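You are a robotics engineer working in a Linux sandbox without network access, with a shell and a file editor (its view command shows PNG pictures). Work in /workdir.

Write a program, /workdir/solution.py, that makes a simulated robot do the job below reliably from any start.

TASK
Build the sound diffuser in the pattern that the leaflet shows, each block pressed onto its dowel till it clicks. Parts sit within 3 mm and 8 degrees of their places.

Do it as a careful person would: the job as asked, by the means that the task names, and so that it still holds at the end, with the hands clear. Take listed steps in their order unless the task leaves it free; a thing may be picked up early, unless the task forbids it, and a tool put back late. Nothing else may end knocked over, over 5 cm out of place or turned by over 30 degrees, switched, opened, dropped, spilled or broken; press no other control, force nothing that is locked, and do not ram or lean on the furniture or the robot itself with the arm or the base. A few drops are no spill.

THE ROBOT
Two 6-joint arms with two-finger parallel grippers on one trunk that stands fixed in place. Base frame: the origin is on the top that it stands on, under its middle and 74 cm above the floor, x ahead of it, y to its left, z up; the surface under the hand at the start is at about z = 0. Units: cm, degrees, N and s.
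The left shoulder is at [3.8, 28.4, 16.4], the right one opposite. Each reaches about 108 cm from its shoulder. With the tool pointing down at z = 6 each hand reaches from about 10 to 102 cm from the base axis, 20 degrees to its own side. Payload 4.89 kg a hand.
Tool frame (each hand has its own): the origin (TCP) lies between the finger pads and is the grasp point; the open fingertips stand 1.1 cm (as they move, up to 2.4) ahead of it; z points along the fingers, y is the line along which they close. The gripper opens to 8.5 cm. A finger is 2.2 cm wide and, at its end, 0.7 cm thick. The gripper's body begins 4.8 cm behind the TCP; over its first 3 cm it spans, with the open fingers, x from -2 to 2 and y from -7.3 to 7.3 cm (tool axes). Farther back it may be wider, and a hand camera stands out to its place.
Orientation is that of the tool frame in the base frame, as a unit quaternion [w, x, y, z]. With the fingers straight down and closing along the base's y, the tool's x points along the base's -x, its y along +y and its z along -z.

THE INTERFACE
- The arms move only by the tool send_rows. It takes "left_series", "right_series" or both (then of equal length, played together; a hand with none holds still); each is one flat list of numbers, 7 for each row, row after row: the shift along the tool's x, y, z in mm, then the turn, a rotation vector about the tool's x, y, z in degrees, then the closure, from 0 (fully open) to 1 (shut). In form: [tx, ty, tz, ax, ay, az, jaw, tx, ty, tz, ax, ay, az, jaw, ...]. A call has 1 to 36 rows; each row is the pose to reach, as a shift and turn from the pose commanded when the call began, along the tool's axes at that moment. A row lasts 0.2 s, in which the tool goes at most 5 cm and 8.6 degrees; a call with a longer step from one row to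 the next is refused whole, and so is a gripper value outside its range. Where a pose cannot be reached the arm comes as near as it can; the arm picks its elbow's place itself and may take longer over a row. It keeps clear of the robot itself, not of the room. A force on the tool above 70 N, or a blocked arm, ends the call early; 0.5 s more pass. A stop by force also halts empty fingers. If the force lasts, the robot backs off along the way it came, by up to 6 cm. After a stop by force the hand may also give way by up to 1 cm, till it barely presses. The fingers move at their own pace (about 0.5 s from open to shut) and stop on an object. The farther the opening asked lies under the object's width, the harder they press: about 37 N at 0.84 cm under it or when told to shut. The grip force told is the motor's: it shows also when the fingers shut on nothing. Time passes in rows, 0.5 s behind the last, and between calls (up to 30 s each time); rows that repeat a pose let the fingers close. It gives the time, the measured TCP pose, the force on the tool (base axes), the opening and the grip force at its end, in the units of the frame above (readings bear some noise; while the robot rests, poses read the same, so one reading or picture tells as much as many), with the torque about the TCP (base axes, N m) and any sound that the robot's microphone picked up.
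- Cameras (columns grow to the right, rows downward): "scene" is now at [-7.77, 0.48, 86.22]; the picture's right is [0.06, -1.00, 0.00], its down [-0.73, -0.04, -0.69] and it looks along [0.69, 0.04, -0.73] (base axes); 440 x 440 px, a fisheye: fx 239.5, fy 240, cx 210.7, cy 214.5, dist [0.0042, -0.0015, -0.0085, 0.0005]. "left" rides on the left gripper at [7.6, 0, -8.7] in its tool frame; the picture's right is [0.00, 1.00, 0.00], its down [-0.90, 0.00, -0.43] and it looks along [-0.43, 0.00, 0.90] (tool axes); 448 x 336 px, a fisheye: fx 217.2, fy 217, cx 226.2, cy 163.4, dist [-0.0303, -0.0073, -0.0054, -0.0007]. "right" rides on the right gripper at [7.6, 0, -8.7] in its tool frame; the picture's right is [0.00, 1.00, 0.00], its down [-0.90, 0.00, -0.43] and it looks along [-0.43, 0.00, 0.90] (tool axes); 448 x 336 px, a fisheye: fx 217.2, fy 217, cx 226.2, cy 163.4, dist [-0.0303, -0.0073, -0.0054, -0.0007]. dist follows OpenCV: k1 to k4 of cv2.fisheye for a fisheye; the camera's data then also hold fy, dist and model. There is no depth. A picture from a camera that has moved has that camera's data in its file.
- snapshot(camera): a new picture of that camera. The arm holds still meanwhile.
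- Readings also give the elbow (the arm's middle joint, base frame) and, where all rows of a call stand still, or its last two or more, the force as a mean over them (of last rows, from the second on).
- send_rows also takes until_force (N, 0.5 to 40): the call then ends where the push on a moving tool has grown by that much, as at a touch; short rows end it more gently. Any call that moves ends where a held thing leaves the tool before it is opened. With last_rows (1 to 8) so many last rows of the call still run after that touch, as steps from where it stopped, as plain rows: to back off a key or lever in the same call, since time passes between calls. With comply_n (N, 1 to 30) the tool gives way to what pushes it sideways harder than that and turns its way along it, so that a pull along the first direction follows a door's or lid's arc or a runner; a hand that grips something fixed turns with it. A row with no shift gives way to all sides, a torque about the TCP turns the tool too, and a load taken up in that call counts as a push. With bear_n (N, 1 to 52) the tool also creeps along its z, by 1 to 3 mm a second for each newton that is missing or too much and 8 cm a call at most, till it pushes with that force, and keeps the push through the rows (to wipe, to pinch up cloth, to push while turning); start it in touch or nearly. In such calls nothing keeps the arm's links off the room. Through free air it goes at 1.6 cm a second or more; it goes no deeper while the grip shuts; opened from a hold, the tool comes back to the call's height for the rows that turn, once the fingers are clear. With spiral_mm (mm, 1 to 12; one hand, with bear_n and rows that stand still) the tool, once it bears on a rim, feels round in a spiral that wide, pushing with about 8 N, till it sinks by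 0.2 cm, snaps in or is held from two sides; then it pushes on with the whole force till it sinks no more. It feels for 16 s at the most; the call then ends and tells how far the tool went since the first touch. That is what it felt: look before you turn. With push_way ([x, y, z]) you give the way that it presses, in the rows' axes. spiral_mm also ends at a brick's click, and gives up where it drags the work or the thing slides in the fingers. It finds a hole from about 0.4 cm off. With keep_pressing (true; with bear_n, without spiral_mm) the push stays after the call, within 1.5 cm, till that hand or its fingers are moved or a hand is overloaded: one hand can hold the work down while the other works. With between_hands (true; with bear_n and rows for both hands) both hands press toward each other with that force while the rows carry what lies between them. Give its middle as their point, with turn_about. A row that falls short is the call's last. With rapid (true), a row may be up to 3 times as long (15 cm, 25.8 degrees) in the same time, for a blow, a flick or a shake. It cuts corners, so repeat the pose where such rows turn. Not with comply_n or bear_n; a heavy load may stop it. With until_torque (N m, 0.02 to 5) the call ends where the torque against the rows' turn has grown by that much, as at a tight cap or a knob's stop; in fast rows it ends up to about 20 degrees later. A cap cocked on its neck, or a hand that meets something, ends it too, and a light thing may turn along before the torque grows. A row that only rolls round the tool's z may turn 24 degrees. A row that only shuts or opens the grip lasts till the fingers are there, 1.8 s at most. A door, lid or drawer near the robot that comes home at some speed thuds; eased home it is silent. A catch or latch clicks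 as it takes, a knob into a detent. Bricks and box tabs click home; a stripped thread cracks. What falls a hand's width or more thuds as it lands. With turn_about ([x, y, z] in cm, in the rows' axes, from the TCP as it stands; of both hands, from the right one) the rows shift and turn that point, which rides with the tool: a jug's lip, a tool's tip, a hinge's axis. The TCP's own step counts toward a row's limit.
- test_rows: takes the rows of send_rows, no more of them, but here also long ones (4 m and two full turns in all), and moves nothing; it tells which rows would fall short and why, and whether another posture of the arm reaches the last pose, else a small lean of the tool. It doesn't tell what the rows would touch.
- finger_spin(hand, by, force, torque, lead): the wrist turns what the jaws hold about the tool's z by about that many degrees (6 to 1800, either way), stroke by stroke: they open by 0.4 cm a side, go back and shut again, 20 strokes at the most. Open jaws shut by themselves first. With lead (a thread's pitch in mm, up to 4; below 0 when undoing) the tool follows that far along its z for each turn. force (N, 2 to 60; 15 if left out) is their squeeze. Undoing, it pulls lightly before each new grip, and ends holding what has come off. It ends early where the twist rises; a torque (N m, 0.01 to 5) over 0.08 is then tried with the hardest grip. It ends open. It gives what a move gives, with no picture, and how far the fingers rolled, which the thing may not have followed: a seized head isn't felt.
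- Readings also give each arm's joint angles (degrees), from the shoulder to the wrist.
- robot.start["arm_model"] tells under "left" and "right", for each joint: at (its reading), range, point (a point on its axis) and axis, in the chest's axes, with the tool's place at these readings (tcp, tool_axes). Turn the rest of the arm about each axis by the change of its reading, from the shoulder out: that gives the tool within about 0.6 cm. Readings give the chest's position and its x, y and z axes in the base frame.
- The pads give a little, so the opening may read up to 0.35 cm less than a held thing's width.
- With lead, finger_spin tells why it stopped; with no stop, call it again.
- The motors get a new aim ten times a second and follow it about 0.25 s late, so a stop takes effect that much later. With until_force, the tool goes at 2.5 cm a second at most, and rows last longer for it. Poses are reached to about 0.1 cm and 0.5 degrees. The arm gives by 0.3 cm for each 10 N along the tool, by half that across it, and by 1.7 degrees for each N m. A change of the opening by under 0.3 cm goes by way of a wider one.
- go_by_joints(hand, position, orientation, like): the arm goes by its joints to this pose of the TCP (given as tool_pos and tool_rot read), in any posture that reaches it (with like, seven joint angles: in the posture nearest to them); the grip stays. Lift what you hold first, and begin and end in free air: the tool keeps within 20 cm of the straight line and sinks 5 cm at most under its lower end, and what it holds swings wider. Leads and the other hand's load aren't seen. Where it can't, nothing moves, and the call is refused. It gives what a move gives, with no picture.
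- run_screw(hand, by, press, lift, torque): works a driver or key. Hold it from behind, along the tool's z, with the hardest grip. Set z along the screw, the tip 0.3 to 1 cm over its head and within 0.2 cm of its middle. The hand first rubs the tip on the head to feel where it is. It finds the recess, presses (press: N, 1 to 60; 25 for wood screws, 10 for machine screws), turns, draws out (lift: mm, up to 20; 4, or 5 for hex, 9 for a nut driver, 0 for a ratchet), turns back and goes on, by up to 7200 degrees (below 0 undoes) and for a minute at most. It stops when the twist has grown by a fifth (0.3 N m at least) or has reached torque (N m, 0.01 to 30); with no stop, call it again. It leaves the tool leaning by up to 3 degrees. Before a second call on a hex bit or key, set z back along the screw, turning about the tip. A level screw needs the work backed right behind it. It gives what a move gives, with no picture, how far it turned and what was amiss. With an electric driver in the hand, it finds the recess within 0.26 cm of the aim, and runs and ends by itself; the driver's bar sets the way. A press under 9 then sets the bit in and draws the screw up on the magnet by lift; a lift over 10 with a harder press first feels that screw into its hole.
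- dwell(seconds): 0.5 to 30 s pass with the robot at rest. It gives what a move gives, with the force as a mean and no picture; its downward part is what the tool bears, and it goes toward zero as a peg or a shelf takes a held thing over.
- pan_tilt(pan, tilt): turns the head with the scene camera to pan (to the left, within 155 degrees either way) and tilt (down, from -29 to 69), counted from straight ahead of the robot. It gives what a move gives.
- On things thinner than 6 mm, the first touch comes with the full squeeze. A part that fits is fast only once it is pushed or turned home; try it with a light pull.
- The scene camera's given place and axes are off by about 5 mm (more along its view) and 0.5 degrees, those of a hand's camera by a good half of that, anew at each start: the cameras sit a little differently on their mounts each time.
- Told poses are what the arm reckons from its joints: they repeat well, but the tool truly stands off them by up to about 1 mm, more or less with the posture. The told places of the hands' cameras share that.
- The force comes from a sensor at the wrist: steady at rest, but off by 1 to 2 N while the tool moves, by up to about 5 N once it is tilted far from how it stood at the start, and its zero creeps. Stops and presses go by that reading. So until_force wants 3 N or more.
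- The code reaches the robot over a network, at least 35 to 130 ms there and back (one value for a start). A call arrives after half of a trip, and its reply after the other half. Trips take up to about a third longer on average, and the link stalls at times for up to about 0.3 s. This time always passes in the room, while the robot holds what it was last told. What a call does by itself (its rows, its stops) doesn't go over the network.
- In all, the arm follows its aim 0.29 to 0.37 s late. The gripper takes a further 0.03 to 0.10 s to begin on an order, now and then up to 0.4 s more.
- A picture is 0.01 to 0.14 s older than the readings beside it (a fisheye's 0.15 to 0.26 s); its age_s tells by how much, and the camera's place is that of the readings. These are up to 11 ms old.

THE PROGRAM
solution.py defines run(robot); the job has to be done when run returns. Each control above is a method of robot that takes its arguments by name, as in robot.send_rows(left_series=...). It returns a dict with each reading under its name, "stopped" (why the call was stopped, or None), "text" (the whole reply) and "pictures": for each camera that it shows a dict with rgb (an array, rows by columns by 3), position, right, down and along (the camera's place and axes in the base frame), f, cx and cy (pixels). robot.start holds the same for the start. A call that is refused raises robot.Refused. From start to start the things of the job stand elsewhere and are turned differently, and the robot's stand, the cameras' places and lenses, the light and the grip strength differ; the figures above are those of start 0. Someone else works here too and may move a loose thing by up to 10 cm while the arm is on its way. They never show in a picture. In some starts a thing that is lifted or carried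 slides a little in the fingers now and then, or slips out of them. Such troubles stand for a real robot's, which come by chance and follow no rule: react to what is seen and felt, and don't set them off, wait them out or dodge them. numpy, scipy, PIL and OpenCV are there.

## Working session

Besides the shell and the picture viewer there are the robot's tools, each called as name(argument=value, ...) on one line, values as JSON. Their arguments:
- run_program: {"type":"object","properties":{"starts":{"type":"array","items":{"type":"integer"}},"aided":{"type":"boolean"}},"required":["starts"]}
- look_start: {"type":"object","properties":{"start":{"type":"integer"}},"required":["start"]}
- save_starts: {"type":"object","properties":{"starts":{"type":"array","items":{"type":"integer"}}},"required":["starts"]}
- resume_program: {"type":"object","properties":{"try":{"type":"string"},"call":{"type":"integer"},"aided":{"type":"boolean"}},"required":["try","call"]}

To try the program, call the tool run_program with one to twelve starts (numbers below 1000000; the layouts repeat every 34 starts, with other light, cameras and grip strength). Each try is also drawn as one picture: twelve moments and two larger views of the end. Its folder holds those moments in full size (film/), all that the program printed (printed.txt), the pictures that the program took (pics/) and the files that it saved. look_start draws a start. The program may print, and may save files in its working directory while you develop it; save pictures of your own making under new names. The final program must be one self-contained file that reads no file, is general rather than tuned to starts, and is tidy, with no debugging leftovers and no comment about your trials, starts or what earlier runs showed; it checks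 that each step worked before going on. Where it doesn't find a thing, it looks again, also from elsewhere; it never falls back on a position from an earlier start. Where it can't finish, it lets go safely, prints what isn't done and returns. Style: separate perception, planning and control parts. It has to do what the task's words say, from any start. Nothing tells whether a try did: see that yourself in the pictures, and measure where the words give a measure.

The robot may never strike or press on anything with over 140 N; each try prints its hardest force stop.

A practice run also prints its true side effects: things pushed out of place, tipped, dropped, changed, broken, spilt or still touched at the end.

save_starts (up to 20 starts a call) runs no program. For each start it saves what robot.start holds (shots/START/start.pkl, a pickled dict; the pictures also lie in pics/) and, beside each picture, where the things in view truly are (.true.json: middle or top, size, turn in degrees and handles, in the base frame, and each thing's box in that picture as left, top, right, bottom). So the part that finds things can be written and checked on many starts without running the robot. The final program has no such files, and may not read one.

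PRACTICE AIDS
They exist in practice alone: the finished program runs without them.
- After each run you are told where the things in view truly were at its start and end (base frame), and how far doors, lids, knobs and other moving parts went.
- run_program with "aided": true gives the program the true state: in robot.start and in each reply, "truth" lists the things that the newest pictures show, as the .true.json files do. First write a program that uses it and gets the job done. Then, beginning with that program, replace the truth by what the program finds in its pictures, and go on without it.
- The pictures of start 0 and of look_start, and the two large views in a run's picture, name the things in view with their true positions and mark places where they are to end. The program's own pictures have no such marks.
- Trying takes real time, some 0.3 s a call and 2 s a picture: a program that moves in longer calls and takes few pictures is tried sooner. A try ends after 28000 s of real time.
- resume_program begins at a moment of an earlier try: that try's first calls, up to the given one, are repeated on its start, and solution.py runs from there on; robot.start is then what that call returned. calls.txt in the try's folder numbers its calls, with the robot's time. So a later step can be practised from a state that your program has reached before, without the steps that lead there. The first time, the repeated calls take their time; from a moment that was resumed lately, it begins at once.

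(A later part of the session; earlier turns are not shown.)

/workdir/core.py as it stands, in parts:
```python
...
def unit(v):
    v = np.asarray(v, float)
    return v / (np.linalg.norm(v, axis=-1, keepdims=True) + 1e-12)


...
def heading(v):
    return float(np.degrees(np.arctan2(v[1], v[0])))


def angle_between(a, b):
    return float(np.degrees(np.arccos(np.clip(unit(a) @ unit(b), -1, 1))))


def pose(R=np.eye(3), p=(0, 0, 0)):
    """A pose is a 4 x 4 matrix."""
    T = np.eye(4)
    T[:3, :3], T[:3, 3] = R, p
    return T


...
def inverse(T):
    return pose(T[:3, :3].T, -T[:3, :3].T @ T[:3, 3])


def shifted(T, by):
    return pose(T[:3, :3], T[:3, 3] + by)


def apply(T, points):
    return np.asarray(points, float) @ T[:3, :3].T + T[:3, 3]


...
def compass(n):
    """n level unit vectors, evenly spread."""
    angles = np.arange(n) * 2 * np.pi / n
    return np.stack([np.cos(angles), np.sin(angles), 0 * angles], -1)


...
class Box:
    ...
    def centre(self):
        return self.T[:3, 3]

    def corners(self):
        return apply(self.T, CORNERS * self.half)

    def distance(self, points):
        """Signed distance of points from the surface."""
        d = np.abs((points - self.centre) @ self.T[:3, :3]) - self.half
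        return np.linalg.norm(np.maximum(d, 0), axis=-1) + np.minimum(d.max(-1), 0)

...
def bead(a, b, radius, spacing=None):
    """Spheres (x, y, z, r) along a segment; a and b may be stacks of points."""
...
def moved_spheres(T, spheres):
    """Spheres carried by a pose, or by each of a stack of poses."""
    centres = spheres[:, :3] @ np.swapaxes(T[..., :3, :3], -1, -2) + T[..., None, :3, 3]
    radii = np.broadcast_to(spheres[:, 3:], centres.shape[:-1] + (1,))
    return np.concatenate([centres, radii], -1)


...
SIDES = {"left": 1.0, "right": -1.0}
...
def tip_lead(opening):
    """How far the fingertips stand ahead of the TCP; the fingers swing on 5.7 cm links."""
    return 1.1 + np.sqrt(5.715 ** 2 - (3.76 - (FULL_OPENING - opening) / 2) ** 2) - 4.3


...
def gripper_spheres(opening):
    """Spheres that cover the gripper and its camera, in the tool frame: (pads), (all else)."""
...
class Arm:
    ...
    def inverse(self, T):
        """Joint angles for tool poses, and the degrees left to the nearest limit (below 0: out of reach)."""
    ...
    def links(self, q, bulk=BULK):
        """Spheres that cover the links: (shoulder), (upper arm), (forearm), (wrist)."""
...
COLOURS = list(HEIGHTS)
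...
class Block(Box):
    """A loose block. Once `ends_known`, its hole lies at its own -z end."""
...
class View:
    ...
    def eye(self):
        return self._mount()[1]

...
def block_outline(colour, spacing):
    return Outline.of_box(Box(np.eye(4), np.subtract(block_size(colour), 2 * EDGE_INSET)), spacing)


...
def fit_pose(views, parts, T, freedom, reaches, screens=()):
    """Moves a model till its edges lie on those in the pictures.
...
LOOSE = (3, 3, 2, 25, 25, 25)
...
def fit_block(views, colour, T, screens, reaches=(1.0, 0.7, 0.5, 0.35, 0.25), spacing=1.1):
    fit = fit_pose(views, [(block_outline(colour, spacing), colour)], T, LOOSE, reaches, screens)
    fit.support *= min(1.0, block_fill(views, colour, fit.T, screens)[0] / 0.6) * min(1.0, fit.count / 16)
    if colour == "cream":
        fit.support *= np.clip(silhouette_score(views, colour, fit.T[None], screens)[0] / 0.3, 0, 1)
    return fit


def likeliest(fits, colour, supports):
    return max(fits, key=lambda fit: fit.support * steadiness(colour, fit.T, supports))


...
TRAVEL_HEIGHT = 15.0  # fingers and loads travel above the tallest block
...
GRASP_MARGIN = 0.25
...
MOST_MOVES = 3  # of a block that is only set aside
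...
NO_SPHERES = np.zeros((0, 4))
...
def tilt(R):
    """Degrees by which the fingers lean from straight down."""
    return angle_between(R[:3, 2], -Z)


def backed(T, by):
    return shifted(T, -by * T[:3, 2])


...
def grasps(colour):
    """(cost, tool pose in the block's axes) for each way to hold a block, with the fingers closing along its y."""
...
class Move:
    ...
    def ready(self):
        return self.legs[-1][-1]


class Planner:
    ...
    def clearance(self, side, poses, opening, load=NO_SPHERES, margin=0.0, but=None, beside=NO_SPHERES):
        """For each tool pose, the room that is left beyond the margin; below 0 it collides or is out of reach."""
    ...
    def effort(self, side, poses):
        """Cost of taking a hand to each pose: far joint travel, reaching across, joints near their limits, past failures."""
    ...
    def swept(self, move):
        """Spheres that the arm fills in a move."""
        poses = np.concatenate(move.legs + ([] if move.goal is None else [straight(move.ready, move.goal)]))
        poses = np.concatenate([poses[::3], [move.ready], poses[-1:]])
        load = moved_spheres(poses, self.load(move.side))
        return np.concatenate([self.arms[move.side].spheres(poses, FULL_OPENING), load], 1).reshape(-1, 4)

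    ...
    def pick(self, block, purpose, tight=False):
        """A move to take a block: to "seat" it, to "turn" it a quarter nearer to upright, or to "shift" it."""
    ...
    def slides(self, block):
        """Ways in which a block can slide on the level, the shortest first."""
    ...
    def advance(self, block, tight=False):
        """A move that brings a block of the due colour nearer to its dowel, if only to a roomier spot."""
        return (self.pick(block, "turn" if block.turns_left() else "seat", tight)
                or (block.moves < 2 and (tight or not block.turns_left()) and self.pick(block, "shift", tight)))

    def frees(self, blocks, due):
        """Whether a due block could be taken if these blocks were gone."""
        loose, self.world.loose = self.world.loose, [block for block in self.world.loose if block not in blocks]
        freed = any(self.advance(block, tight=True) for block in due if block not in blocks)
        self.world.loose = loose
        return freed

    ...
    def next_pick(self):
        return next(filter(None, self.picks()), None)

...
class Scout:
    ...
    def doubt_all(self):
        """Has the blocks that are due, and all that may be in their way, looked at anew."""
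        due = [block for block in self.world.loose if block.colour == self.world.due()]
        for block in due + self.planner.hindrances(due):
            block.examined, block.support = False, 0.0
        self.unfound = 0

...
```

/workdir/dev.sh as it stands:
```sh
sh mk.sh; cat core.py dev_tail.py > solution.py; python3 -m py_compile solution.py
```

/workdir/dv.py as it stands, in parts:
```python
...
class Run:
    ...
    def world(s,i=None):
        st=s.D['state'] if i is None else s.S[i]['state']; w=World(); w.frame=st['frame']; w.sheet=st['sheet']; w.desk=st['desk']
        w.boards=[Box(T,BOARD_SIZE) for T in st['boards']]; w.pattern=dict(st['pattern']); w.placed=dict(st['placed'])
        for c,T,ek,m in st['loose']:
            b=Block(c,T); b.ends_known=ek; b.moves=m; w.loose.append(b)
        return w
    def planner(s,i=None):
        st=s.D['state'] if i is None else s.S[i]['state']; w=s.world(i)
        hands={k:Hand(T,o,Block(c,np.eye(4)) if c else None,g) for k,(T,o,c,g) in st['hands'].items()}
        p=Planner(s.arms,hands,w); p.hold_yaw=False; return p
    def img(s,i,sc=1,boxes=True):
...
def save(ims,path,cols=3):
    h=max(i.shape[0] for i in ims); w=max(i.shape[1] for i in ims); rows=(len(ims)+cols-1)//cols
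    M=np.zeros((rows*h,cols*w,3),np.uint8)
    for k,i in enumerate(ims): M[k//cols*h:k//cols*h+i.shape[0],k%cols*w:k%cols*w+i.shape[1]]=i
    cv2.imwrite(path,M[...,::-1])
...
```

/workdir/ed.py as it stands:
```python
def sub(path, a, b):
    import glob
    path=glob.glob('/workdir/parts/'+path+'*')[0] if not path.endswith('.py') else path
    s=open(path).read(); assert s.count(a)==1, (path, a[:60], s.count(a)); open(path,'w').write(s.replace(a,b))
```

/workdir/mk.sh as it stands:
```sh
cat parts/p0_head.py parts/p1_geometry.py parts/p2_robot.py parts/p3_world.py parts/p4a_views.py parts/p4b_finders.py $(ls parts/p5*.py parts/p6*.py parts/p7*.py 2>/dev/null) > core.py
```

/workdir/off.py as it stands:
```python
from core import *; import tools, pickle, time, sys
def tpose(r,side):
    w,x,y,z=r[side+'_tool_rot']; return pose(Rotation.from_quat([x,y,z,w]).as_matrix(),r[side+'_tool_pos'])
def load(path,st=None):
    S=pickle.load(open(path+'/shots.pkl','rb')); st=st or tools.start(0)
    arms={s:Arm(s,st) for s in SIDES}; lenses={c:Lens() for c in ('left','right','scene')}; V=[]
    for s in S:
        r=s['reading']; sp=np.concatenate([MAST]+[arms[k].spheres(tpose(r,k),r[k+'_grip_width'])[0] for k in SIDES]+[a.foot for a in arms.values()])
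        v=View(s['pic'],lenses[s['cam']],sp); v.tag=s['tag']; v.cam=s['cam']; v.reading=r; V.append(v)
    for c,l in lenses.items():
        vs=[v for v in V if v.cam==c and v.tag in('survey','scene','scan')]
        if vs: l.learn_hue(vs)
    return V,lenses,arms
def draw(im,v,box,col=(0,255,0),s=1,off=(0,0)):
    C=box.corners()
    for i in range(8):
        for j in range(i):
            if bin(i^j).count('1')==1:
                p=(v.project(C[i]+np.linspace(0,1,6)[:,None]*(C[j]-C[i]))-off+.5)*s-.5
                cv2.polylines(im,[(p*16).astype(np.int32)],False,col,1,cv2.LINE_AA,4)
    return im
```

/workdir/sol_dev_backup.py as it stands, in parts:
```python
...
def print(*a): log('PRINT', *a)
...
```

```bash
cd /workdir; ./tl 016_start2 150 200 "xxx" 190; echo ...; ./tl 016_start2 466 680 "held|frame \(|hole|ERR|pick|tracked|look_at" 230
```

```text
[151 p34] send r 4 p [41.4, -28.33, 7.68] F [0.4, -3.3, 1.3] w 4.48 15 (right hand): F by a None
[156 p34] pick (left, cream[41.89 10.89 2.6] t0 s0.93, 7.4, tilt, 0, pitch, 0) 0.9s
[166 p35] hole cream 1 0.001 t 0
[166 p35] tracked cream[41.93 10.88 2.6] t0 s0.93 True 8
[166 p35] pick (left, cream[41.93 10.88 2.6] t0 s0.93, 7.4, tilt, 0, pitch, 0) 0.8s
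[179 p35] LOSE cream[41.93 10.88 2.6] t0 s0.93
[179 p35] PRINT Trying again: the cream block wasnt grasped
[194 p38] look_at [41.93 10.88 3.] 36 3 of 3
[194 p38] frame (([0.12, -0.05]), -0.14) 0.89
[194 p38] add [41.93 10.88 3.] {}
[194 p38] pick (left, cream[47.58 26.08 2.6] t0 s0.90, 7.4, tilt, 0, pitch, 0) 0.8s
...
[485 p62] send r 4 p [15.81, -56.35, 7.07] F [-1.9, -2.1, 1.5] w 0.0 8 (right hand): F by as None
[490 p62] send r spiral p [25.11, -60.17, 6.61] F [-2.4, -2.0, 1.0] w 0.0 None
[530 p66] send r 4 p [15.93, -57.7, 7.01] F [-2.1, -2.0, 1.5] w 0.0 8 (right hand): F by as None
[534 p66] send r spiral p [21.9, -57.8, 7.12] F [-4.6, -4.0, 8.3] w 0.0 None
[567 p71] set_down (([56.07, -43.78, 7.66]), 5) 0.3s
[572 p72] set_down (([56.05, -43.79, 7.67]), 5) 0.3s
[577 p72] send r 4 p [56.09, -43.77, 7.46] F [-0.4, -0.5, 0.6] w 4.48 16 (right hand): F by a None
[598 p74] set_down (([43.55, -29.04, 8.77]), 0) 0.3s
[601 p75] set_down (([43.58, -29.05, 8.74]), 0) 0.3s
[606 p75] send r 4 p [43.57, -29.09, 8.59] F [-0.5, -0.1, 0.0] w 4.48 16 (right hand): F by a None
[626 p77] set_down (([43.58, -29.01, 8.7]), 0) 0.2s
[629 p78] set_down (([43.57, -29.01, 8.73]), 0) 0.2s
[634 p78] send r 4 p [43.56, -29.01, 8.57] F [-0.5, 0.2, 0.8] w 4.48 16 (right hand): F by a None
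[661 p80] send r 4 p [19.69, -57.42, 6.96] F [-1.2, -0.4, 1.0] w 0.0 9 (right hand): F by as None
[665 p80] send r spiral p [25.55, -57.49, 6.94] F [-4.7, 0.3, 6.8] w 0.0 None
```

```bash
cd /workdir; ./lg 016_start7 | grep -nE "PRINT|PLACED|LOSE" | cut -c1-130 | head -40
```

```text
29:[132 p33] PRINT Trying again: the right hand didn't arrive: stopped in row 7 (right hand): the held thing left the tool; the co
30:[132 p33] PRINT The black block has slipped out of the right hand.
59:[230 p44] PLACED (0, 2) cream 1
69:[263 p47] PLACED (2, 0) cream 2
79:[304 p50] PLACED (1, 1) cream 3
90:[346 p53] PLACED (1, 3) orange 4
97:[368 p55] PRINT Trying again: the right hand didn't arrive: stopped in row 7 (right hand): the held thing left the tool; the co
98:[368 p55] PRINT The orange block has slipped out of the right hand.
114:[450 p67] PLACED (0, 0) orange 5
120:[465 p68] PRINT Trying again: the right hand didn't arrive: stopped in row 7 (right hand): the held thing left the tool; the c
121:[465 p68] PRINT The orange block has slipped out of the right hand.
133:[505 p73] LOSE orange[47.45 -38.35 3.35] t90 s0.96
134:[505 p73] PRINT Trying again: the orange block wasn't grasped
146:[542 p78] LOSE orange[47.42 -38.37 3.35] t90 s0.92
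147:[542 p78] PRINT Trying again: the orange block wasn't grasped
156:[568 p83] LOSE black[44.4 -27.55 6.35] t0 s0.96
166:[621 p89] LOSE orange[47.5 -38.46 3.35] t90 s0.93
167:[621 p89] PRINT Trying again: the orange block wasn't grasped
187:[675 p96] LOSE orange[47.47 -38.38 3.35] t90 s0.97
188:[675 p96] PRINT Trying again: the orange block wasn't grasped
200:[711 p101] LOSE orange[47.46 -38.43 3.35] t90 s0.93
201:[711 p101] PRINT Trying again: the orange block wasn't grasped
215:[777 p110] LOSE orange[47.47 -38.36 3.35] t90 s0.95
216:[777 p110] PRINT Trying again: the orange block wasn't grasped
230:[831 p119] LOSE orange[47.5 -38.41 3.35] t90 s0.95
231:[831 p119] PRINT Trying again: the orange block wasn't grasped
243:[877 p124] LOSE orange[47.46 -38.4 3.35] t90 s0.98
244:[877 p124] PRINT Trying again: the orange block wasn't grasped
257:[923 p131] LOSE orange[47.44 -38.42 3.35] t90 s0.91
258:[923 p131] PRINT Trying again: the orange block wasn't grasped
270:[966 p136] LOSE orange[47.46 -38.38 3.35] t90 s0.93
271:[966 p136] PRINT Trying again: the orange block wasn't grasped
283:[1004 p141] LOSE orange[47.47 -38.44 3.35] t90 s0.92
284:[1004 p141] PRINT Trying again: the orange block wasn't grasped
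297:[1055 p148] LOSE orange[47.44 -38.38 3.35] t90 s0.94
298:[1055 p148] PRINT Trying again: the orange block wasn't grasped
310:[1091 p153] LOSE orange[47.43 -38.37 3.35] t90 s0.91
311:[1091 p153] PRINT Trying again: the orange block wasn't grasped
324:[1146 p160] LOSE orange[47.47 -38.4 3.35] t90 s0.96
325:[1146 p160] PRINT Trying again: the orange block wasn't grasped
```

View /workdir/runs/016_start2/film.png

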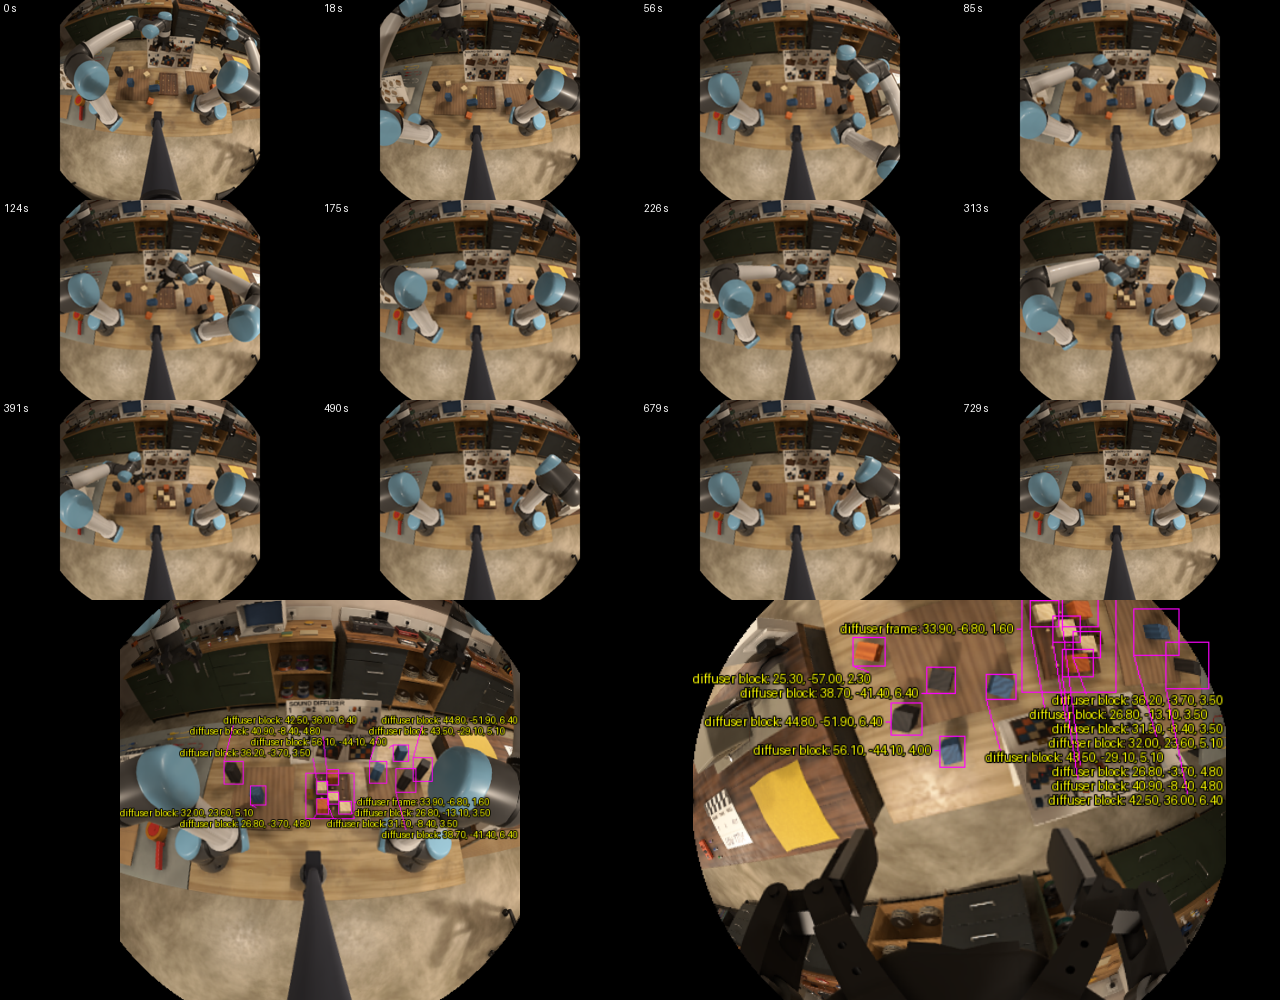

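```bash
cd /workdir; ./tl 016_start7 455 545 "held|frame \(" 200; head -3 runs/016_start7/calls.txt | cut -c1-200; awk '{print}' runs/016_start7/calls.txt | grep -nE " (49[0-9]|50[0-5])\.[0-9]" | cut -c1-260 | head -12
```

```text
[465 p68] PRINT The orange block has slipped out of the right hand.
[481 p71] look_at [50.36 -46.5 3.] 36 3 of 3
[481 p71] add [50.36 -46.5 3.] {}
[481 p71] pick (right, orange[47.42 -38.25 3.35] t90 s0.96, 7.4, tilt, 32, pitch, 58) 0.2s
[485 p72] look_at [47.48 -34.9 3.35] 19 1 of 1
[485 p72] hole orange 1 0.013 t 90
[485 p72] tracked orange[47.44 -38.3 3.35] t90 s0.96 True 4
[485 p72] pick (right, orange[47.44 -38.3 3.35] t90 s0.96, 7.4, tilt, 32, pitch, 58) 0.2s
[492 p73] tracked orange[47.45 -38.35 3.35] t90 s0.96 True 5
[492 p73] pick (right, orange[47.45 -38.35 3.35] t90 s0.96, 7.4, tilt, 32, pitch, 58) 0.2s
[500 p73] send r 6 p [47.54, -35.88, 7.34] F [2.9, 1.1, -0.2] w 7.4 24 (right hand): F by a None
[505 p73] LOSE orange[47.45 -38.35 3.35] t90 s0.96
[505 p73] PRINT Trying again: the orange block wasnt grasped
[516 p76] look_at [47.45 -38.35 3.] 36 3 of 3
[516 p76] add [47.45 -38.35 3.] {}
[516 p76] pick (right, orange[47.47 -38.4 3.35] t90 s0.92, 7.4, tilt, 32, pitch, 58) 0.2s
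[521 p77] look_at [47.52 -35.05 3.35] 19 1 of 1
[521 p77] hole orange -1 0.06 t 90
[521 p77] tracked orange[47.46 -38.34 3.35] t90 s0.92 True 4
[521 p77] pick (right, orange[47.46 -38.34 3.35] t90 s0.92, 7.4, tilt, 32, pitch, 58) 0.3s
[529 p78] tracked orange[47.42 -38.37 3.35] t90 s0.92 True 5
[529 p78] pick (right, orange[47.42 -38.37 3.35] t90 s0.92, 7.4, tilt, 32, pitch, 58) 0.2s
[537 p78] send r 6 p [47.54, -35.94, 7.34] F [2.2, 0.5, 0.7] w 7.4 24 (right hand): F by a None
[542 p78] LOSE orange[47.42 -38.37 3.35] t90 s0.92
[542 p78] PRINT Trying again: the orange block wasnt grasped
1 1.5 s send_rows
2 2.8 s send_rows
3 4.9 s send_rows
259:259 491.9 s send_rows
260:260 492.0 s snapshot
261:261 493.6 s send_rows
262:262 494.6 s send_rows
263:263 500.0 s send_rows
264:264 501.1 s send_rows
265:265 503.2 s send_rows
266:266 504.6 s send_rows
```

```bash
cd /workdir; cat > t10.py <<'E'
from dv import *
R=Run('016_start7'); 
for i in (72,77):
    p=R.planner(i); w=p.world
    print([(b.colour,b.centre.round(1).tolist(),round(heading(b.T[:3,0])),round(angle_between(b.T[:3,2],Z))) for b in w.loose])
    m=p.next_pick(); print(m.goal, m.ready[:3,3]); T=m.goal.copy(); T[:3,3]=[47.54,-35.88,7.34]
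    pads,rest=gripper_spheres(7.4); S=moved_spheres(T,np.concatenate([pads,rest])); L=np.concatenate([pads,rest])
    for b in w.loose:
        d=b.distance(S[:,:3])-S[:,3]
        if d.min()<5: print(b.colour,b.centre,d.min().round(2),L[d.argmin()])
    print(p.arms['right'].inverse(T)[0])
    for g in p.arms['right'].links(p.arms['right'].inverse(T)[0]):
        print([ (b.colour,(b.distance(g[0,:,:3])-g[0,:,3]).min().round(1)) for b in w.loose+[Block('cream',np.eye(4))][:0] if (b.distance(g[0,:,:3])-g[0,:,3]).min()<6])
save([R.img(i,1) for i in (70,71,72,77,81,82)],'v/a.png')
E
python3 t10.py;  ./lg 016_start7 | grep -E "send r 6" | cut -c1-100
```

```text
[('blue', [35.7, 31.4, 5.1], 32, 0), ('blue', [23.5, 9.7, 2.8], 152, 83), ('blue', [60.2, -27.5, 2.3], 108, 90), ('black', [44.4, -27.6, 6.4], -24, 0), ('black', [54.6, 49.7, 2.3], 148, 90), ('black', [18.5, -10.9, 5.3], 150, 0), ('orange', [47.4, -38.3, 3.4], -1, 90)]
[[ -0.02  -1.    -0.01  47.47]
 [ -0.85   0.02  -0.53 -37.19]
 [  0.53   0.    -0.85   5.1 ]
 [  0.     0.     0.     1.  ]] [ 47.62 -30.31  16.12]
black [ 44.4  -27.55   6.35] 0.25 [-1.3   2.08 -6.49  0.7 ]
orange [ 47.44 -38.3    3.35] 1.43 [-0.7   4.1   1.13  0.42]
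[[  7.42  10.81 127.67 133.11 121.59 -79.83]]
[]
[]
[]
[('black', np.float64(4.2))]
[('blue', [35.7, 31.4, 5.1], 32, 0), ('blue', [23.5, 9.7, 2.8], 152, 83), ('blue', [60.2, -27.5, 2.3], 108, 90), ('black', [44.4, -27.6, 6.4], -24, 0), ('black', [54.6, 49.7, 2.3], 148, 90), ('black', [18.5, -10.9, 5.3], 150, 0), ('orange', [47.5, -38.3, 3.4], -1, 90)]
[[ -0.02  -1.    -0.01  47.48]
 [ -0.85   0.02  -0.53 -37.24]
 [  0.53  -0.    -0.85   5.1 ]
 [  0.     0.     0.     1.  ]] [ 47.61 -30.35  16.12]
black [ 44.4  -27.55   6.35] 0.26 [-1.3   2.08 -6.49  0.7 ]
orange [ 47.46 -38.34   3.35] 1.44 [-0.7   4.1   1.13  0.42]
[[  7.43  10.79 127.74 133.27 121.61 -80.04]]
[]
[]
[]
[('black', np.float64(4.2))]
[500 p73] send r 6 p [47.54, -35.88, 7.34] F [2.9, 1.1, -0.2] w 7.4 24 (right hand): F by a None
[537 p78] send r 6 p [47.54, -35.94, 7.34] F [2.2, 0.5, 0.7] w 7.4 24 (right hand): F by a None
[671 p96] send r 6 p [47.51, -35.97, 7.35] F [2.4, 1.6, -0.6] w 7.4 17 (right hand): F by a None
[773 p110] send r 6 p [47.48, -35.86, 7.37] F [2.1, 1.5, 0.0] w 7.4 24 (right hand): F by a None
[872 p124] send r 6 p [47.58, -35.88, 7.3] F [2.4, 1.9, 0.6] w 7.4 18 (right hand): F by a None
[963 p136] send r 6 p [47.55, -35.88, 7.3] F [3.6, 1.7, -0.3] w 7.4 17 (right hand): F by a None
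[1050 p148] send r 6 p [47.5, -35.88, 7.33] F [2.5, 2.0, -0.9] w 7.4 18 (right hand): F by a None
[1141 p160] send r 6 p [47.49, -35.85, 7.31] F [2.3, 1.3, 0.2] w 7.4 18 (right hand): F by a None
[1244 p174] send r 6 p [47.61, -35.92, 7.34] F [2.7, 0.4, -0.2] w 7.4 24 (right hand): F by a None
[1326 p184] send r 6 p [47.52, -35.93, 7.27] F [1.2, 1.5, -0.5] w 7.4 18 (right hand): F by a None
[1428 p198] send r 6 p [47.57, -35.89, 7.34] F [1.9, 1.4, -0.7] w 7.4 18 (right hand): F by a None
```

View /workdir/v/a.png

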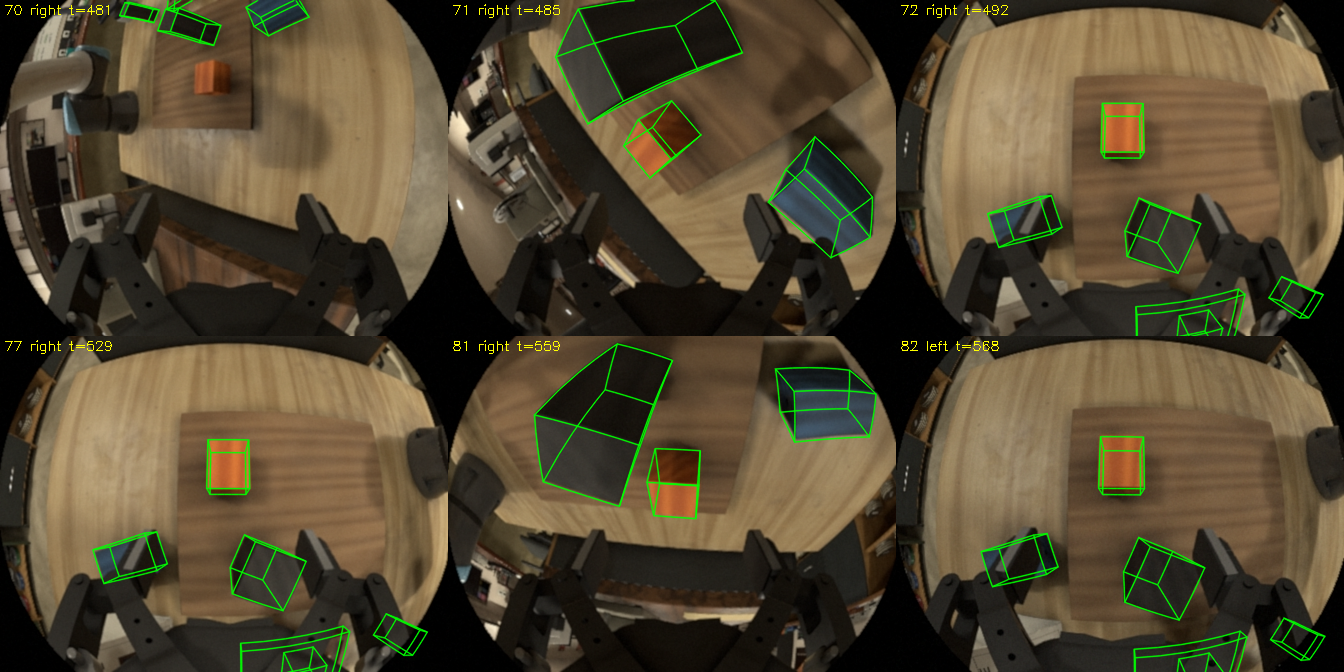

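```bash
cd /workdir; cat > t10.py <<'E'
from dv import *
R=Run('016_start7'); 
for i in (72,):
    p=R.planner(i); w=p.world
    m=p.next_pick(); T=m.goal.copy(); T[:3,3]=[47.54,-35.88,7.34]
    b=[b for b in w.loose if b.colour=='black'][0]
    print(apply(inverse(T),b.corners()[1::2])); print('goal', apply(inverse(m.goal),b.corners()[1::2]))
    pads,rest=gripper_spheres(7.4); L=np.concatenate([pads,rest])
    for s in np.arange(-3,3,0.5):
        S=moved_spheres(backed(T,-s),L); d=b.distance(S[:,:3])-S[:,3]; print(s,d.min().round(2),L[d.argmin()])
E
python3 t10.py
```

```text
[[-3.71  6.26 -7.34]
 [-7.24  4.54 -9.54]
 [-2.25  2.1  -6.43]
 [-5.78  0.38 -8.63]]
goal [[ -3.64   6.21  -9.94]
 [ -7.16   4.5  -12.14]
 [ -2.18   2.06  -9.03]
 [ -5.71   0.34 -11.23]]
-3.0 0.83 [-1.3   3.62 -4.28  0.7 ]
-2.5 0.71 [-1.3   3.62 -4.28  0.7 ]
-2.0 0.73 [-1.3   2.85 -5.39  0.7 ]
-1.5 0.5 [-1.3   2.85 -5.39  0.7 ]
-1.0 0.45 [-1.3   2.85 -5.39  0.7 ]
-0.5 0.41 [-1.3   2.08 -6.49  0.7 ]
0.0 0.25 [-1.3   2.08 -6.49  0.7 ]
0.5 0.35 [-1.3   2.08 -6.49  0.7 ]
1.0 0.5 [ 0.   2.4 -8.2  1.9]
1.5 0.39 [ 0.   2.4 -8.2  1.9]
2.0 0.38 [ 0.   2.4 -8.2  1.9]
2.5 0.49 [ 0.   2.4 -8.2  1.9]
```

```bash
cd /workdir; python3 dv.py 016_start2 b 61 62 63 68 69 70; ./lg 016_start1 | grep -E "pick|spiral" | cut -c1-130 | head -12; ./tl 016_start2 550 570 "xx" 160
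```

```text
[182 p36] pick ('left', 'cream[32.56 26.87 2.6] t0 s0.91', 7.4, 'tilt', 15, 'pitch', 15) 0.9s
[196 p37] pick ('left', 'cream[32.5 26.92 2.6] t0 s0.91', 7.4, 'tilt', 15, 'pitch', 15) 0.8s
[220 p39] ERR l cream [0.04 -0.05 -0.08] spirals 0 pitch 15
[226 p39] pick ('left', 'cream[26.82 38.33 2.09] t19 s0.98', 7.4, 'tilt', 24, 'pitch', 15) 0.6s
[233 p40] pick ('left', 'cream[26.82 38.33 2.09] t19 s0.98', 7.4, 'tilt', 24, 'pitch', 15) 0.6s
[258 p42] ERR l cream [0.03 0.03 0.] spirals 0 pitch 15
[264 p42] pick ('right', 'cream[37.88 -35.3 2.6] t0 s0.96', 7.4, 'tilt', 0, 'pitch', 0) 0.6s
[273 p43] pick ('right', 'cream[37.86 -35.28 2.6] t0 s0.96', 7.4, 'tilt', 0, 'pitch', 0) 0.5s
[297 p45] ERR r cream [0.07 -0.01 0.07] spirals 0 pitch 0
[302 p45] pick ('right', 'orange[29.48 -27.03 3.85] t0 s0.98', 7.4, 'tilt', 0, 'pitch', 0) 0.5s
[305 p46] pick ('right', 'orange[29.5 -26.99 3.85] t0 s0.98', 7.4, 'tilt', 0, 'pitch', 0) 0.4s
[330 p48] ERR r orange [0.02 0.04 0.09] spirals 0 pitch 0
[552 p69] hole blue 1 0.03 t 0
[552 p69] tracked blue[27.35 -26.11 5.1] t0 s0.97 True 8
[552 p69] pick (right, blue[27.35 -26.11 5.1] t0 s0.97, 7.4, tilt, 15, pitch, 15) 0.7s
[552 p69] pick (right, blue[27.35 -26.11 5.1] t0 s0.97, 7.4, tilt, 15, pitch, 15) 0.7s
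[555 p70] hole blue 1 0.059 t 10
[555 p70] tracked blue[27.29 -25.5 5.18] t10 s0.97 True 1
[555 p70] pick (right, blue[27.29 -25.5 5.18] t10 s0.97, 7.4, tilt, 5, pitch, 15) 0.7s
[567 p71] held blue 0.98 98 [-0.54 0.07 -0.17] [-0.02 10.17 -0.06]
[567 p71] set_down (([56.07, -43.78, 7.66]), 5) 0.3s
```

View /workdir/v/a.png

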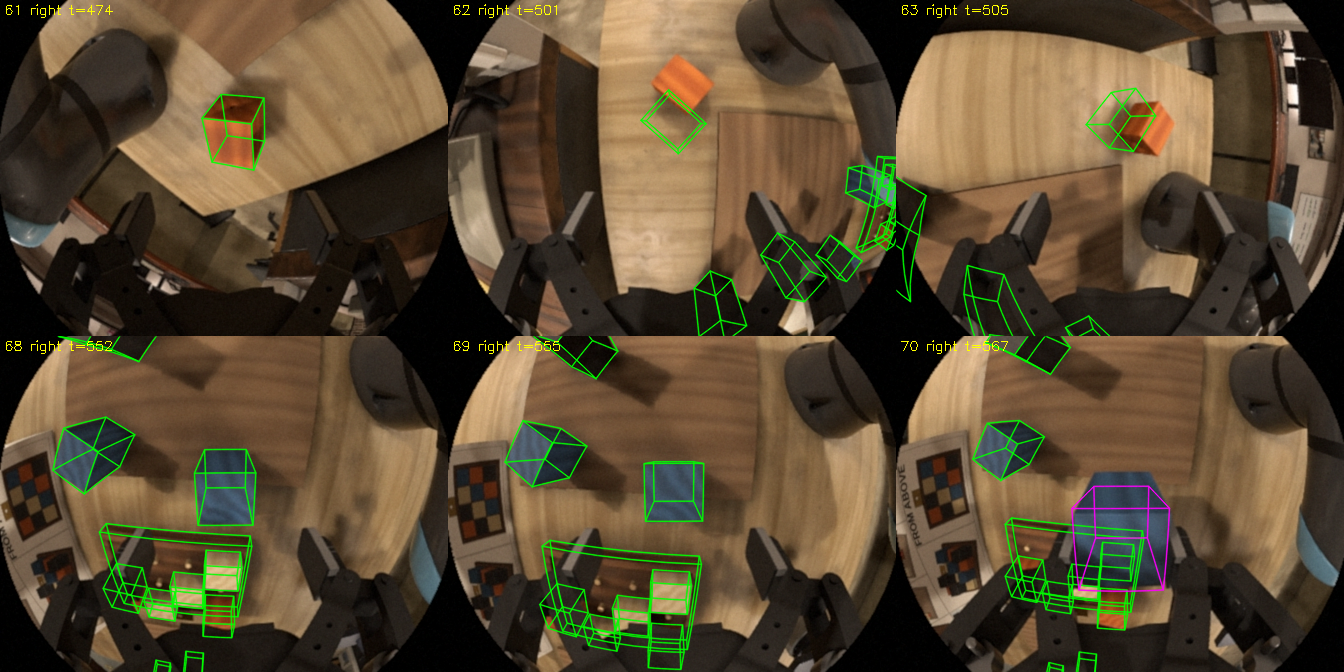

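```bash
cd /workdir; for d in runs/01[46]_*; do ./lg ${d#runs/} | grep " held " | sed 's/[][]/ /g' | awk -v d=$d '{if ($(NF-1)>4 || $(NF-1)<-4) print d, $0}'; done | cut -c1-110; for d in runs/01[46]_*; do ./lg ${d#runs/} | grep -c " held "; done | paste -sd+ | bc
cat > e1.py <<'E'
from ed import sub
sub('p2', '''        rest.append([(0, s * 1.0, -6.3, 1.5), (0, s * 2.4, -8.2, 1.9), (0, s * 4.5, -8.2, 1.2)])
    ring = np.radians(np.arange(0, 360, 45))
    rest.append(np.stack([2.5 * np.cos(ring), 2.5 * np.sin(ring), 0 * ring - 11, 0 * ring + 1.5], -1))
''', '''        rest.append([(0, s * 1.0, -6.3, 1.5), (0, s * 4.5, -8.2, 1.2)])
        rest.append(bead((s * 1.3, -2.4, -7.3), (s * 1.3, 2.4, -7.3), 1.3, 1.6))
    for radius, z in ((2.1, -9.0), (2.5, -11.0)):
        rest.append(np.column_stack([radius * compass(8) + z * Z, np.full(8, 1.5)]))
''')
sub('p4b', '''def fit_block(views, colour, T, screens, reaches=(1.0, 0.7, 0.5, 0.35, 0.25), spacing=1.1):
    fit = fit_pose(views, [(block_outline(colour, spacing), colour)], T, LOOSE, reaches, screens)
''', '''def fit_block(views, colour, T, screens, reaches=(1.0, 0.7, 0.5, 0.35, 0.25), spacing=1.1, freedom=LOOSE):
    fit = fit_pose(views, [(block_outline(colour, spacing), colour)], T, freedom, reaches, screens)
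''')
sub('p4b', '''    fits = [fit_block(views, colour, T @ pose(R), screens, (0.8, 0.6, 0.4, 0.3, 0.25), 0.7) for R in turns]
    fits[0].support += 0.02
    return likeliest(fits, colour, supports)
''', '''    reaches, plumb = (0.8, 0.6, 0.4, 0.3, 0.25), np.abs(T[2, :3]) > 0.99999
    fits = [fit_block(views, colour, T @ pose(R), screens, reaches, 0.7) for R in turns]
    fits[0].support += 0.02
    if plumb.any():  # one that rested level most likely still does
        fits.append(fit_block(views, colour, T, screens, reaches, 0.7, np.where([*plumb, *~plumb], 0.2, LOOSE)))
        fits[-1].support += 0.06
    return likeliest(fits, colour, supports)
''')
# planning
sub('p5', '''        self.hold_yaw = True  # till it is known what stands near the shoulders
''', '''        self.hold_yaw = True  # till it is known what stands near the shoulders
        self.wanted = NO_SPHERES  # the room for which blocks are being moved aside
        self.drags = 0  # since a block last clicked home
''')
sub('p5', '''        for failed_side, T in self.failures:
            if failed_side == side:
                alike = (poses[:, :3, :3] * T[:3, :3]).sum((1, 2)) > 2.75
                cost += 0.8 * (alike & (np.linalg.norm(poses[:, :3, 3] - T[:3, 3], axis=1) < 3))
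        return cost
''', '''        return cost + 0.8 * self.failed(poses, [side])

    def failed(self, poses, sides=SIDES):
        """How often a pose like each of these didn't work out."""
        count = np.zeros(len(poses))
        for side, T in self.failures:
            alike = (poses[:, :3, :3] * T[:3, :3]).sum((1, 2)) > 2.75
            count += alike & (np.linalg.norm(poses[:, :3, 3] - T[:3, 3], axis=1) < 3) & (side in sides)
        return count
''')
sub('p5', '''            costs, tools, shut = (values[shut > margin] for values in (costs, tools, shut))
''', '''            usable = (shut > margin) & (self.failed(tools) < 2)
            costs, tools, shut = costs[usable], tools[usable], shut[usable]
''')
sub('p5', '''        for slide in (length * way for length in (6, 10, 14) for way in compass(16)):''', '''        for slide in (length * way for length in (8, 12, 16) for way in compass(16)):''')
sub('p5', '''        if top[2] > 7 or block.moves >= MOST_MOVES:
            return None''', '''        if top[2] > 7 or self.drags >= MOST_DRAGS:
            return None''')
sub('p5', '''        tools = np.array([backed(pose(R, top + 0.6 * Z), tip_lead(0)) for R in turns])
        trials = [(cost + (tilt(T) / 45) ** 2 + max(0, 1.5 - room), side, T) for side in SIDES
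                  for cost, T, room in zip(self.effort(side, tools), tools, self.clearance(side, tools, 0, but=block)) if room > GRASP_MARGIN]
        for slide in self.slides(block) if trials else ():
            here, block.T = block.T, shifted(block.T, slide)
            graspable, block.T = self.pick(block, "shift"), here
            for _, side, T in sorted(trials, key=lambda trial: trial[0])[:30] if graspable else ():
''', '''        for slide in self.slides(block):
            touch = top - 0.9 * unit(slide) + 0.6 * Z  # behind the middle, or the block would tip over
            tools = np.array([shifted(pose(R), touch - R @ (-1.1 * np.sign(R[2, 0]) * (abs(R[2, 0]) > 0.1), 0, tip_lead(0))) for R in turns])
            trials = [(cost + (tilt(T) / 45) ** 2 + max(0, 1.5 - room), side, T) for side in SIDES for cost, T, room in zip(
                self.effort(side, tools), tools, self.clearance(side, tools, 0, but=block)) if room > GRASP_MARGIN]
            if not trials or not all(self.graspable_at(block, share * slide) for share in (1, 0.7)):
                continue
            for _, side, T in sorted(trials, key=lambda trial: trial[0])[:30]:
''')
sub('p5', '''    def drag(self, block):
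''', '''    def graspable_at(self, block, slide):
        here, block.T = block.T, shifted(block.T, slide)
        move, block.T = self.pick(block, "shift"), here
        return move is not None

    def drag(self, block):
''')
sub('p5', '''MOST_MOVES = 3  # of a block that is only set aside
''', '''MOST_MOVES = 3  # of a block that is only set aside
MOST_DRAGS = 6
''')
sub('p5', '''        """Whether a due block could be taken if these blocks were gone."""
        loose, self.world.loose = self.world.loose, [block for block in self.world.loose if block not in blocks]
        freed = any(self.advance(block, tight=True) for block in due if block not in blocks)
''', '''        """A move that could take a due block if these blocks were gone."""
        loose, self.world.loose = self.world.loose, [block for block in self.world.loose if block not in blocks]
        freed = next(filter(None, (self.advance(block, tight=True) for block in due if block not in blocks)), None)
''')
sub('p5', '''                if self.frees(group, due):
''', '''                freed = self.frees(group, due)
                if freed:
                    spheres = self.swept(freed)
                    self.wanted = spheres[spheres[:, 2] - spheres[:, 3] < TRAVEL_HEIGHT - 2]
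''')
sub('p5', '''        world = self.world
        due = sorted(''', '''        world, self.wanted = self.world, NO_SPHERES
        due = sorted(''')
sub('p5', '''        usable = (np.abs(edge) > radius''', '''        if len(self.wanted):
            apart = np.linalg.norm(spots[:, None, :2] - self.wanted[:, :2], axis=-1) - self.wanted[:, 3]
            costs += 3 * (apart.min(1) < radius + 1)
        usable = (np.abs(edge) > radius''')
sub('p7', '''        block.examined, block.support, block.moves = False, 0.0, block.moves + 1
''', '''        block.examined, block.support = False, 0.0
        self.planner.drags += 1
''')
sub('p7', '''            scout.doubt_all()
''', '''            scout.doubt_all()
            planner.failures.clear()
''')
sub('p7', '''        self.world.placed[cell], hand.block, self.fresh_looks = hand.block.colour, None, 0
''', '''        self.world.placed[cell], hand.block = hand.block.colour, None
        self.fresh_looks = self.planner.drags = 0
''')
E
python3 -c "
from core import *
print([len(grasps(c)) for c in COLOURS])"; python3 e1.py && ./dev.sh; python3 -c "
from core import *
print([len(grasps(c)) for c in COLOURS])"
```

```text
runs/014_start11  139 p30  held cream 0.75 66  -0.09 -0.08 -0.16   -0.01 6.56 0.28 
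runs/014_start11  233 p37  send l spiral p  28.59, 5.24, 5.28  F  0.0, 0.2, 0.7  w 4.47 5 (left hand): it sank
runs/014_start11  315 p43  send r spiral p  32.74, 13.75, 6.95  F  0.2, -0.5, 1.6  w 4.47 5 (right hand): it s
runs/014_start11  627 p67  send r spiral p  30.6, 9.48, 11.9  F  -1.1, 0.1, 1.6  w 4.47 5 (right hand): it san
runs/014_start12  388 p51  send l spiral p  38.15, 2.17, 9.35  F  0.0, 0.8, 0.8  w 4.47 5 (left hand): it sank
runs/014_start12  421 p54  send l spiral p  29.79, -8.17, 10.41  F  0.2, 0.1, 1.0  w 4.47 5 (left hand): it sa
runs/014_start12  531 p64  send r spiral p  33.9, -3.18, 10.24  F  0.0, 0.2, 1.2  w 4.47 5 (right hand): it sa
runs/014_start13  339 p47  send l spiral p  25.98, 6.97, 7.05  F  0.4, -0.4, 0.9  w 4.48 5 (left hand): it san
runs/014_start13  618 p73  send l spiral p  30.66, 5.98, 10.25  F  1.0, -0.9, 1.1  w 4.48 5 (left hand): it sa
runs/014_start13  733 p82  send l spiral p  26.8, 11.47, 11.95  F  -0.4, 0.5, 1.1  w 4.48 5 (left hand): it sa
runs/014_start14  153 p33  send l spiral p  43.67, -9.66, 5.25  F  0.5, 0.2, 0.9  w 4.48 5 (left hand): it san
runs/014_start14  537 p64  send r spiral p  34.42, -14.66, 10.23  F  -0.8, -0.4, 1.1  w 4.48 5 (right hand): i
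runs/014_start14  572 p67  send r spiral p  29.73, -10.22, 11.87  F  0.1, -0.3, 0.4  w 4.48 5 (right hand): it
runs/014_start15  187 p36  send r p  30.34, 3.65, 18.37  F  1.1, -0.4, 0.2  w 0.0 10 (right hand): the held th
runs/014_start15  187 p36  PRINT Trying again: the right hand didn't arrive: stopped in row 10 (right hand): t
runs/014_start15  296 p47  send l spiral p  28.02, 8.13, 5.37  F  -0.3, 0.1, 0.3  w 4.48 5 (left hand): it san
runs/014_start15  317 p48  send l p  25.96, -32.71, 17.04  F  -0.2, -0.1, -0.4  w 0.0 7 (left hand): the held 
runs/014_start15  317 p48  PRINT Trying again: the left hand didn't arrive: stopped in row 7 (left hand): the 
runs/014_start15  372 p54  send r spiral p  27.28, -6.54, 7.29  F  1.9, 0.1, 1.1  w 4.48 5 (right hand): it sa
runs/014_start15  452 p60  send l spiral p  24.46, -0.63, 7.89  F  -0.1, -1.2, 0.7  w 4.48 5 (left hand): it s
runs/014_start15  474 p62  send l p  35.04, 13.91, 22.46  F  -0.2, 0.8, -0.4  w 0.0 10 (left hand): the held t
runs/014_start15  474 p62  PRINT Trying again: the left hand didn't arrive: stopped in row 10 (left hand): the
runs/014_start17  226 p38  send l spiral p  28.87, 10.84, 5.28  F  0.0, -1.0, 1.5  w 4.53 5 (left hand): it sa
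runs/014_start17  661 p72  send l spiral p  33.34, 9.88, 11.92  F  0.0, -0.6, 0.9  w 4.5 5 (left hand): it san
runs/014_start18  252 p45  send r spiral p  37.08, -2.1, 5.27  F  1.7, -1.1, 1.0  w 4.49 5 (right hand): it sa
runs/014_start18  326 p51  send l spiral p  37.45, 7.29, 6.8  F  0.1, 0.1, 0.0  w 4.52 5 (left hand): it sank 
runs/014_start18  429 p60  send l spiral p  28.15, 12.48, 9.49  F  0.1, 0.3, 0.5  w 4.49 5 (left hand): it san
runs/014_start18  567 p73  send r spiral p  32.22, -1.81, 11.92  F  1.3, -0.5, 0.6  w 4.49 5 (right hand): it 
runs/014_start19  246 p40  send l spiral p  27.43, -6.62, 5.41  F  0.5, 0.0, 1.3  w 4.51 5 (left hand): it san
runs/014_start4  228 p38  send l spiral p  28.56, -11.79, 5.23  F  0.6, -1.2, -0.3  w 4.48 5 (left hand): it s
runs/014_start4  314 p44  send r spiral p  37.68, -9.52, 6.85  F  -0.6, 0.6, 2.0  w 4.48 5 (right hand): it sa
runs/014_start4  582 p66  send r spiral p  36.69, -5.34, 11.99  F  0.4, 0.2, 0.6  w 4.48 5 (right hand): it sa
runs/014_start4  686 p76  send r spiral p  32.99, -10.87, 11.95  F  0.9, 1.0, 1.6  w 4.48 5 (right hand): it s
runs/014_start6  226 p39  send l spiral p  26.48, -7.08, 5.51  F  0.4, 0.3, 1.9  w 4.48 5 (left hand): it sank
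runs/014_start6  325 p48  send r p  40.71, -14.36, 19.99  F  -0.3, -0.6, -0.1  w 0.0 10 (right hand): the held
runs/014_start6  325 p48  PRINT Trying again: the right hand didn't arrive: stopped in row 10 (right hand): th
runs/014_start6  368 p52  send l p  56.13, 47.72, 15.95  F  -0.5, -0.2, -0.1  w 0.0 7 (left hand): the held th
runs/014_start6  368 p52  PRINT Trying again: the left hand didn't arrive: stopped in row 7 (left hand): the h
runs/014_start6  425 p58  send r spiral p  23.86, 2.13, 6.98  F  -0.7, -0.7, 1.7  w 4.48 5 (right hand): it sa
runs/014_start6  512 p64  send l spiral p  28.45, 3.28, 9.36  F  -0.6, 0.3, 1.2  w 4.48 5 (left hand): it sank
runs/014_start6  969 p103  send r spiral p  31.15, -5.71, 11.95  F  -0.3, 1.0, 0.9  w 4.48 5 (right hand): it 
runs/014_start8  185 p35  send l spiral p  39.73, -0.81, 5.34  F  0.0, -0.3, 1.7  w 4.49 5 (left hand): it san
runs/014_start8  588 p65  send r spiral p  35.14, -1.53, 11.85  F  -0.3, 0.6, 0.7  w 4.49 5 (right hand): it s
runs/014_start9  240 p40  send l p  33.1, 38.31, 19.53  F  -0.3, 0.4, -0.3  w 0.0 7 (left hand): the held thin
runs/014_start9  240 p40  PRINT Trying again: the left hand didn't arrive: stopped in row 7 (left hand): the h
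runs/014_start9  522 p72  send r spiral p  35.5, -9.03, 6.93  F  0.8, 0.7, 0.1  w 4.53 5 (right hand): it sank
runs/014_start9  546 p73  send l p  28.38, 24.93, 17.04  F  0.3, -0.1, -0.5  w 0.0 7 (left hand): the held thi
runs/014_start9  546 p73  PRINT Trying again: the left hand didn't arrive: stopped in row 7 (left hand): the h
runs/014_start9  616 p79  send r spiral p  40.38, 5.24, 8.06  F  1.0, 1.5, 0.2  w 4.5 5 (right hand): it sank 
runs/014_start9  678 p81  send r spiral p  30.67, -5.19, 6.8  F  0.6, 1.5, -0.2  w 4.5 5 (right hand): it sank
runs/014_start9  902 p94  held orange 1.0 81  0.08 0.08 0.15   -0.12 -5.65 -0.13 
runs/014_start9  1118 p104  send l p  35.95, 18.96, 17.04  F  -0.1, 0.3, -0.9  w 0.0 7 (left hand): the held t
runs/014_start9  1118 p104  PRINT Trying again: the left hand didn't arrive: stopped in row 7 (left hand): the
runs/014_start9  1157 p109  send l p  40.55, 3.71, 19.41  F  -0.1, 0.6, -1.0  w 0.0 10 (left hand): the held t
runs/014_start9  1157 p109  PRINT Trying again: the left hand didn't arrive: stopped in row 10 (left hand): th
runs/016_start0  154 p33  send l spiral p  20.59, -0.82, 5.94  F  0.5, 0.1, 1.1  w 4.48 5 (left hand): it sank
runs/016_start0  230 p39  send l spiral p  18.66, -7.38, 5.34  F  -0.3, -0.8, 1.3  w 4.48 5 (left hand): it sa
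runs/016_start0  433 p54  send r spiral p  22.6, -4.9, 10.4  F  -0.1, -0.4, 1.2  w 4.48 5 (right hand): it san
runs/016_start0  577 p67  send l spiral p  16.06, -2.93, 11.98  F  -1.2, 0.8, 1.7  w 4.51 5 (left hand): it sa
runs/016_start2  228 p41  send l spiral p  36.43, -3.67, 5.45  F  0.2, -0.1, 1.6  w 4.51 5 (left hand): it san
runs/016_start2  567 p71  held blue 0.98 98  -0.54 0.07 -0.17   -0.02 10.17 -0.06 
runs/016_start3  449 p57  send l spiral p  33.79, -10.15, 9.4  F  -0.1, 0.0, 0.7  w 4.48 5 (left hand): it san
runs/016_start3  645 p73  send r spiral p  36.79, -1.52, 12.05  F  -1.0, -0.3, 2.4  w 4.52 5 (right hand): it 
runs/016_start7  132 p33  send r p  31.29, -12.48, 16.34  F  2.4, 0.4, -0.5  w 0.0 7 (right hand): the held th
runs/016_start7  132 p33  PRINT Trying again: the right hand didn't arrive: stopped in row 7 (right hand): the
runs/016_start7  224 p44  send l spiral p  42.32, -6.11, 5.32  F  0.8, -0.9, 0.8  w 4.48 5 (left hand): it san
runs/016_start7  341 p53  send l spiral p  37.66, -11.04, 6.93  F  0.8, -1.6, 0.6  w 4.48 5 (left hand): it sa
runs/016_start7  368 p55  send r p  50.47, -40.51, 19.96  F  0.8, 1.0, 0.2  w 0.0 7 (right hand): the held thi
runs/016_start7  368 p55  PRINT Trying again: the right hand didn't arrive: stopped in row 7 (right hand): the
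runs/016_start7  465 p68  send r p  50.37, -46.5, 16.97  F  0.4, 0.9, -0.9  w 0.0 7 (right hand): the held thi
runs/016_start7  465 p68  PRINT Trying again: the right hand didn't arrive: stopped in row 7 (right hand): the
runs/016_start9  407 p53  send r p  30.69, 0.05, 22.71  F  1.4, 1.3, -1.0  w 0.0 10 (right hand): the held thi
runs/016_start9  407 p53  PRINT Trying again: the right hand didn't arrive: stopped in row 10 (right hand): th
runs/016_start9  634 p75  send r spiral p  40.27, -0.09, 12.51  F  0.6, -0.1, 0.0  w 4.5 5 (right hand): it sa
runs/016_start9  673 p78  send l spiral p  35.79, 4.76, 11.99  F  0.7, -0.2, 0.6  w 4.53 5 (left hand): it san
[90, 80, 80, 80]
[90, 80, 80, 80]bash: bc: command not found
```

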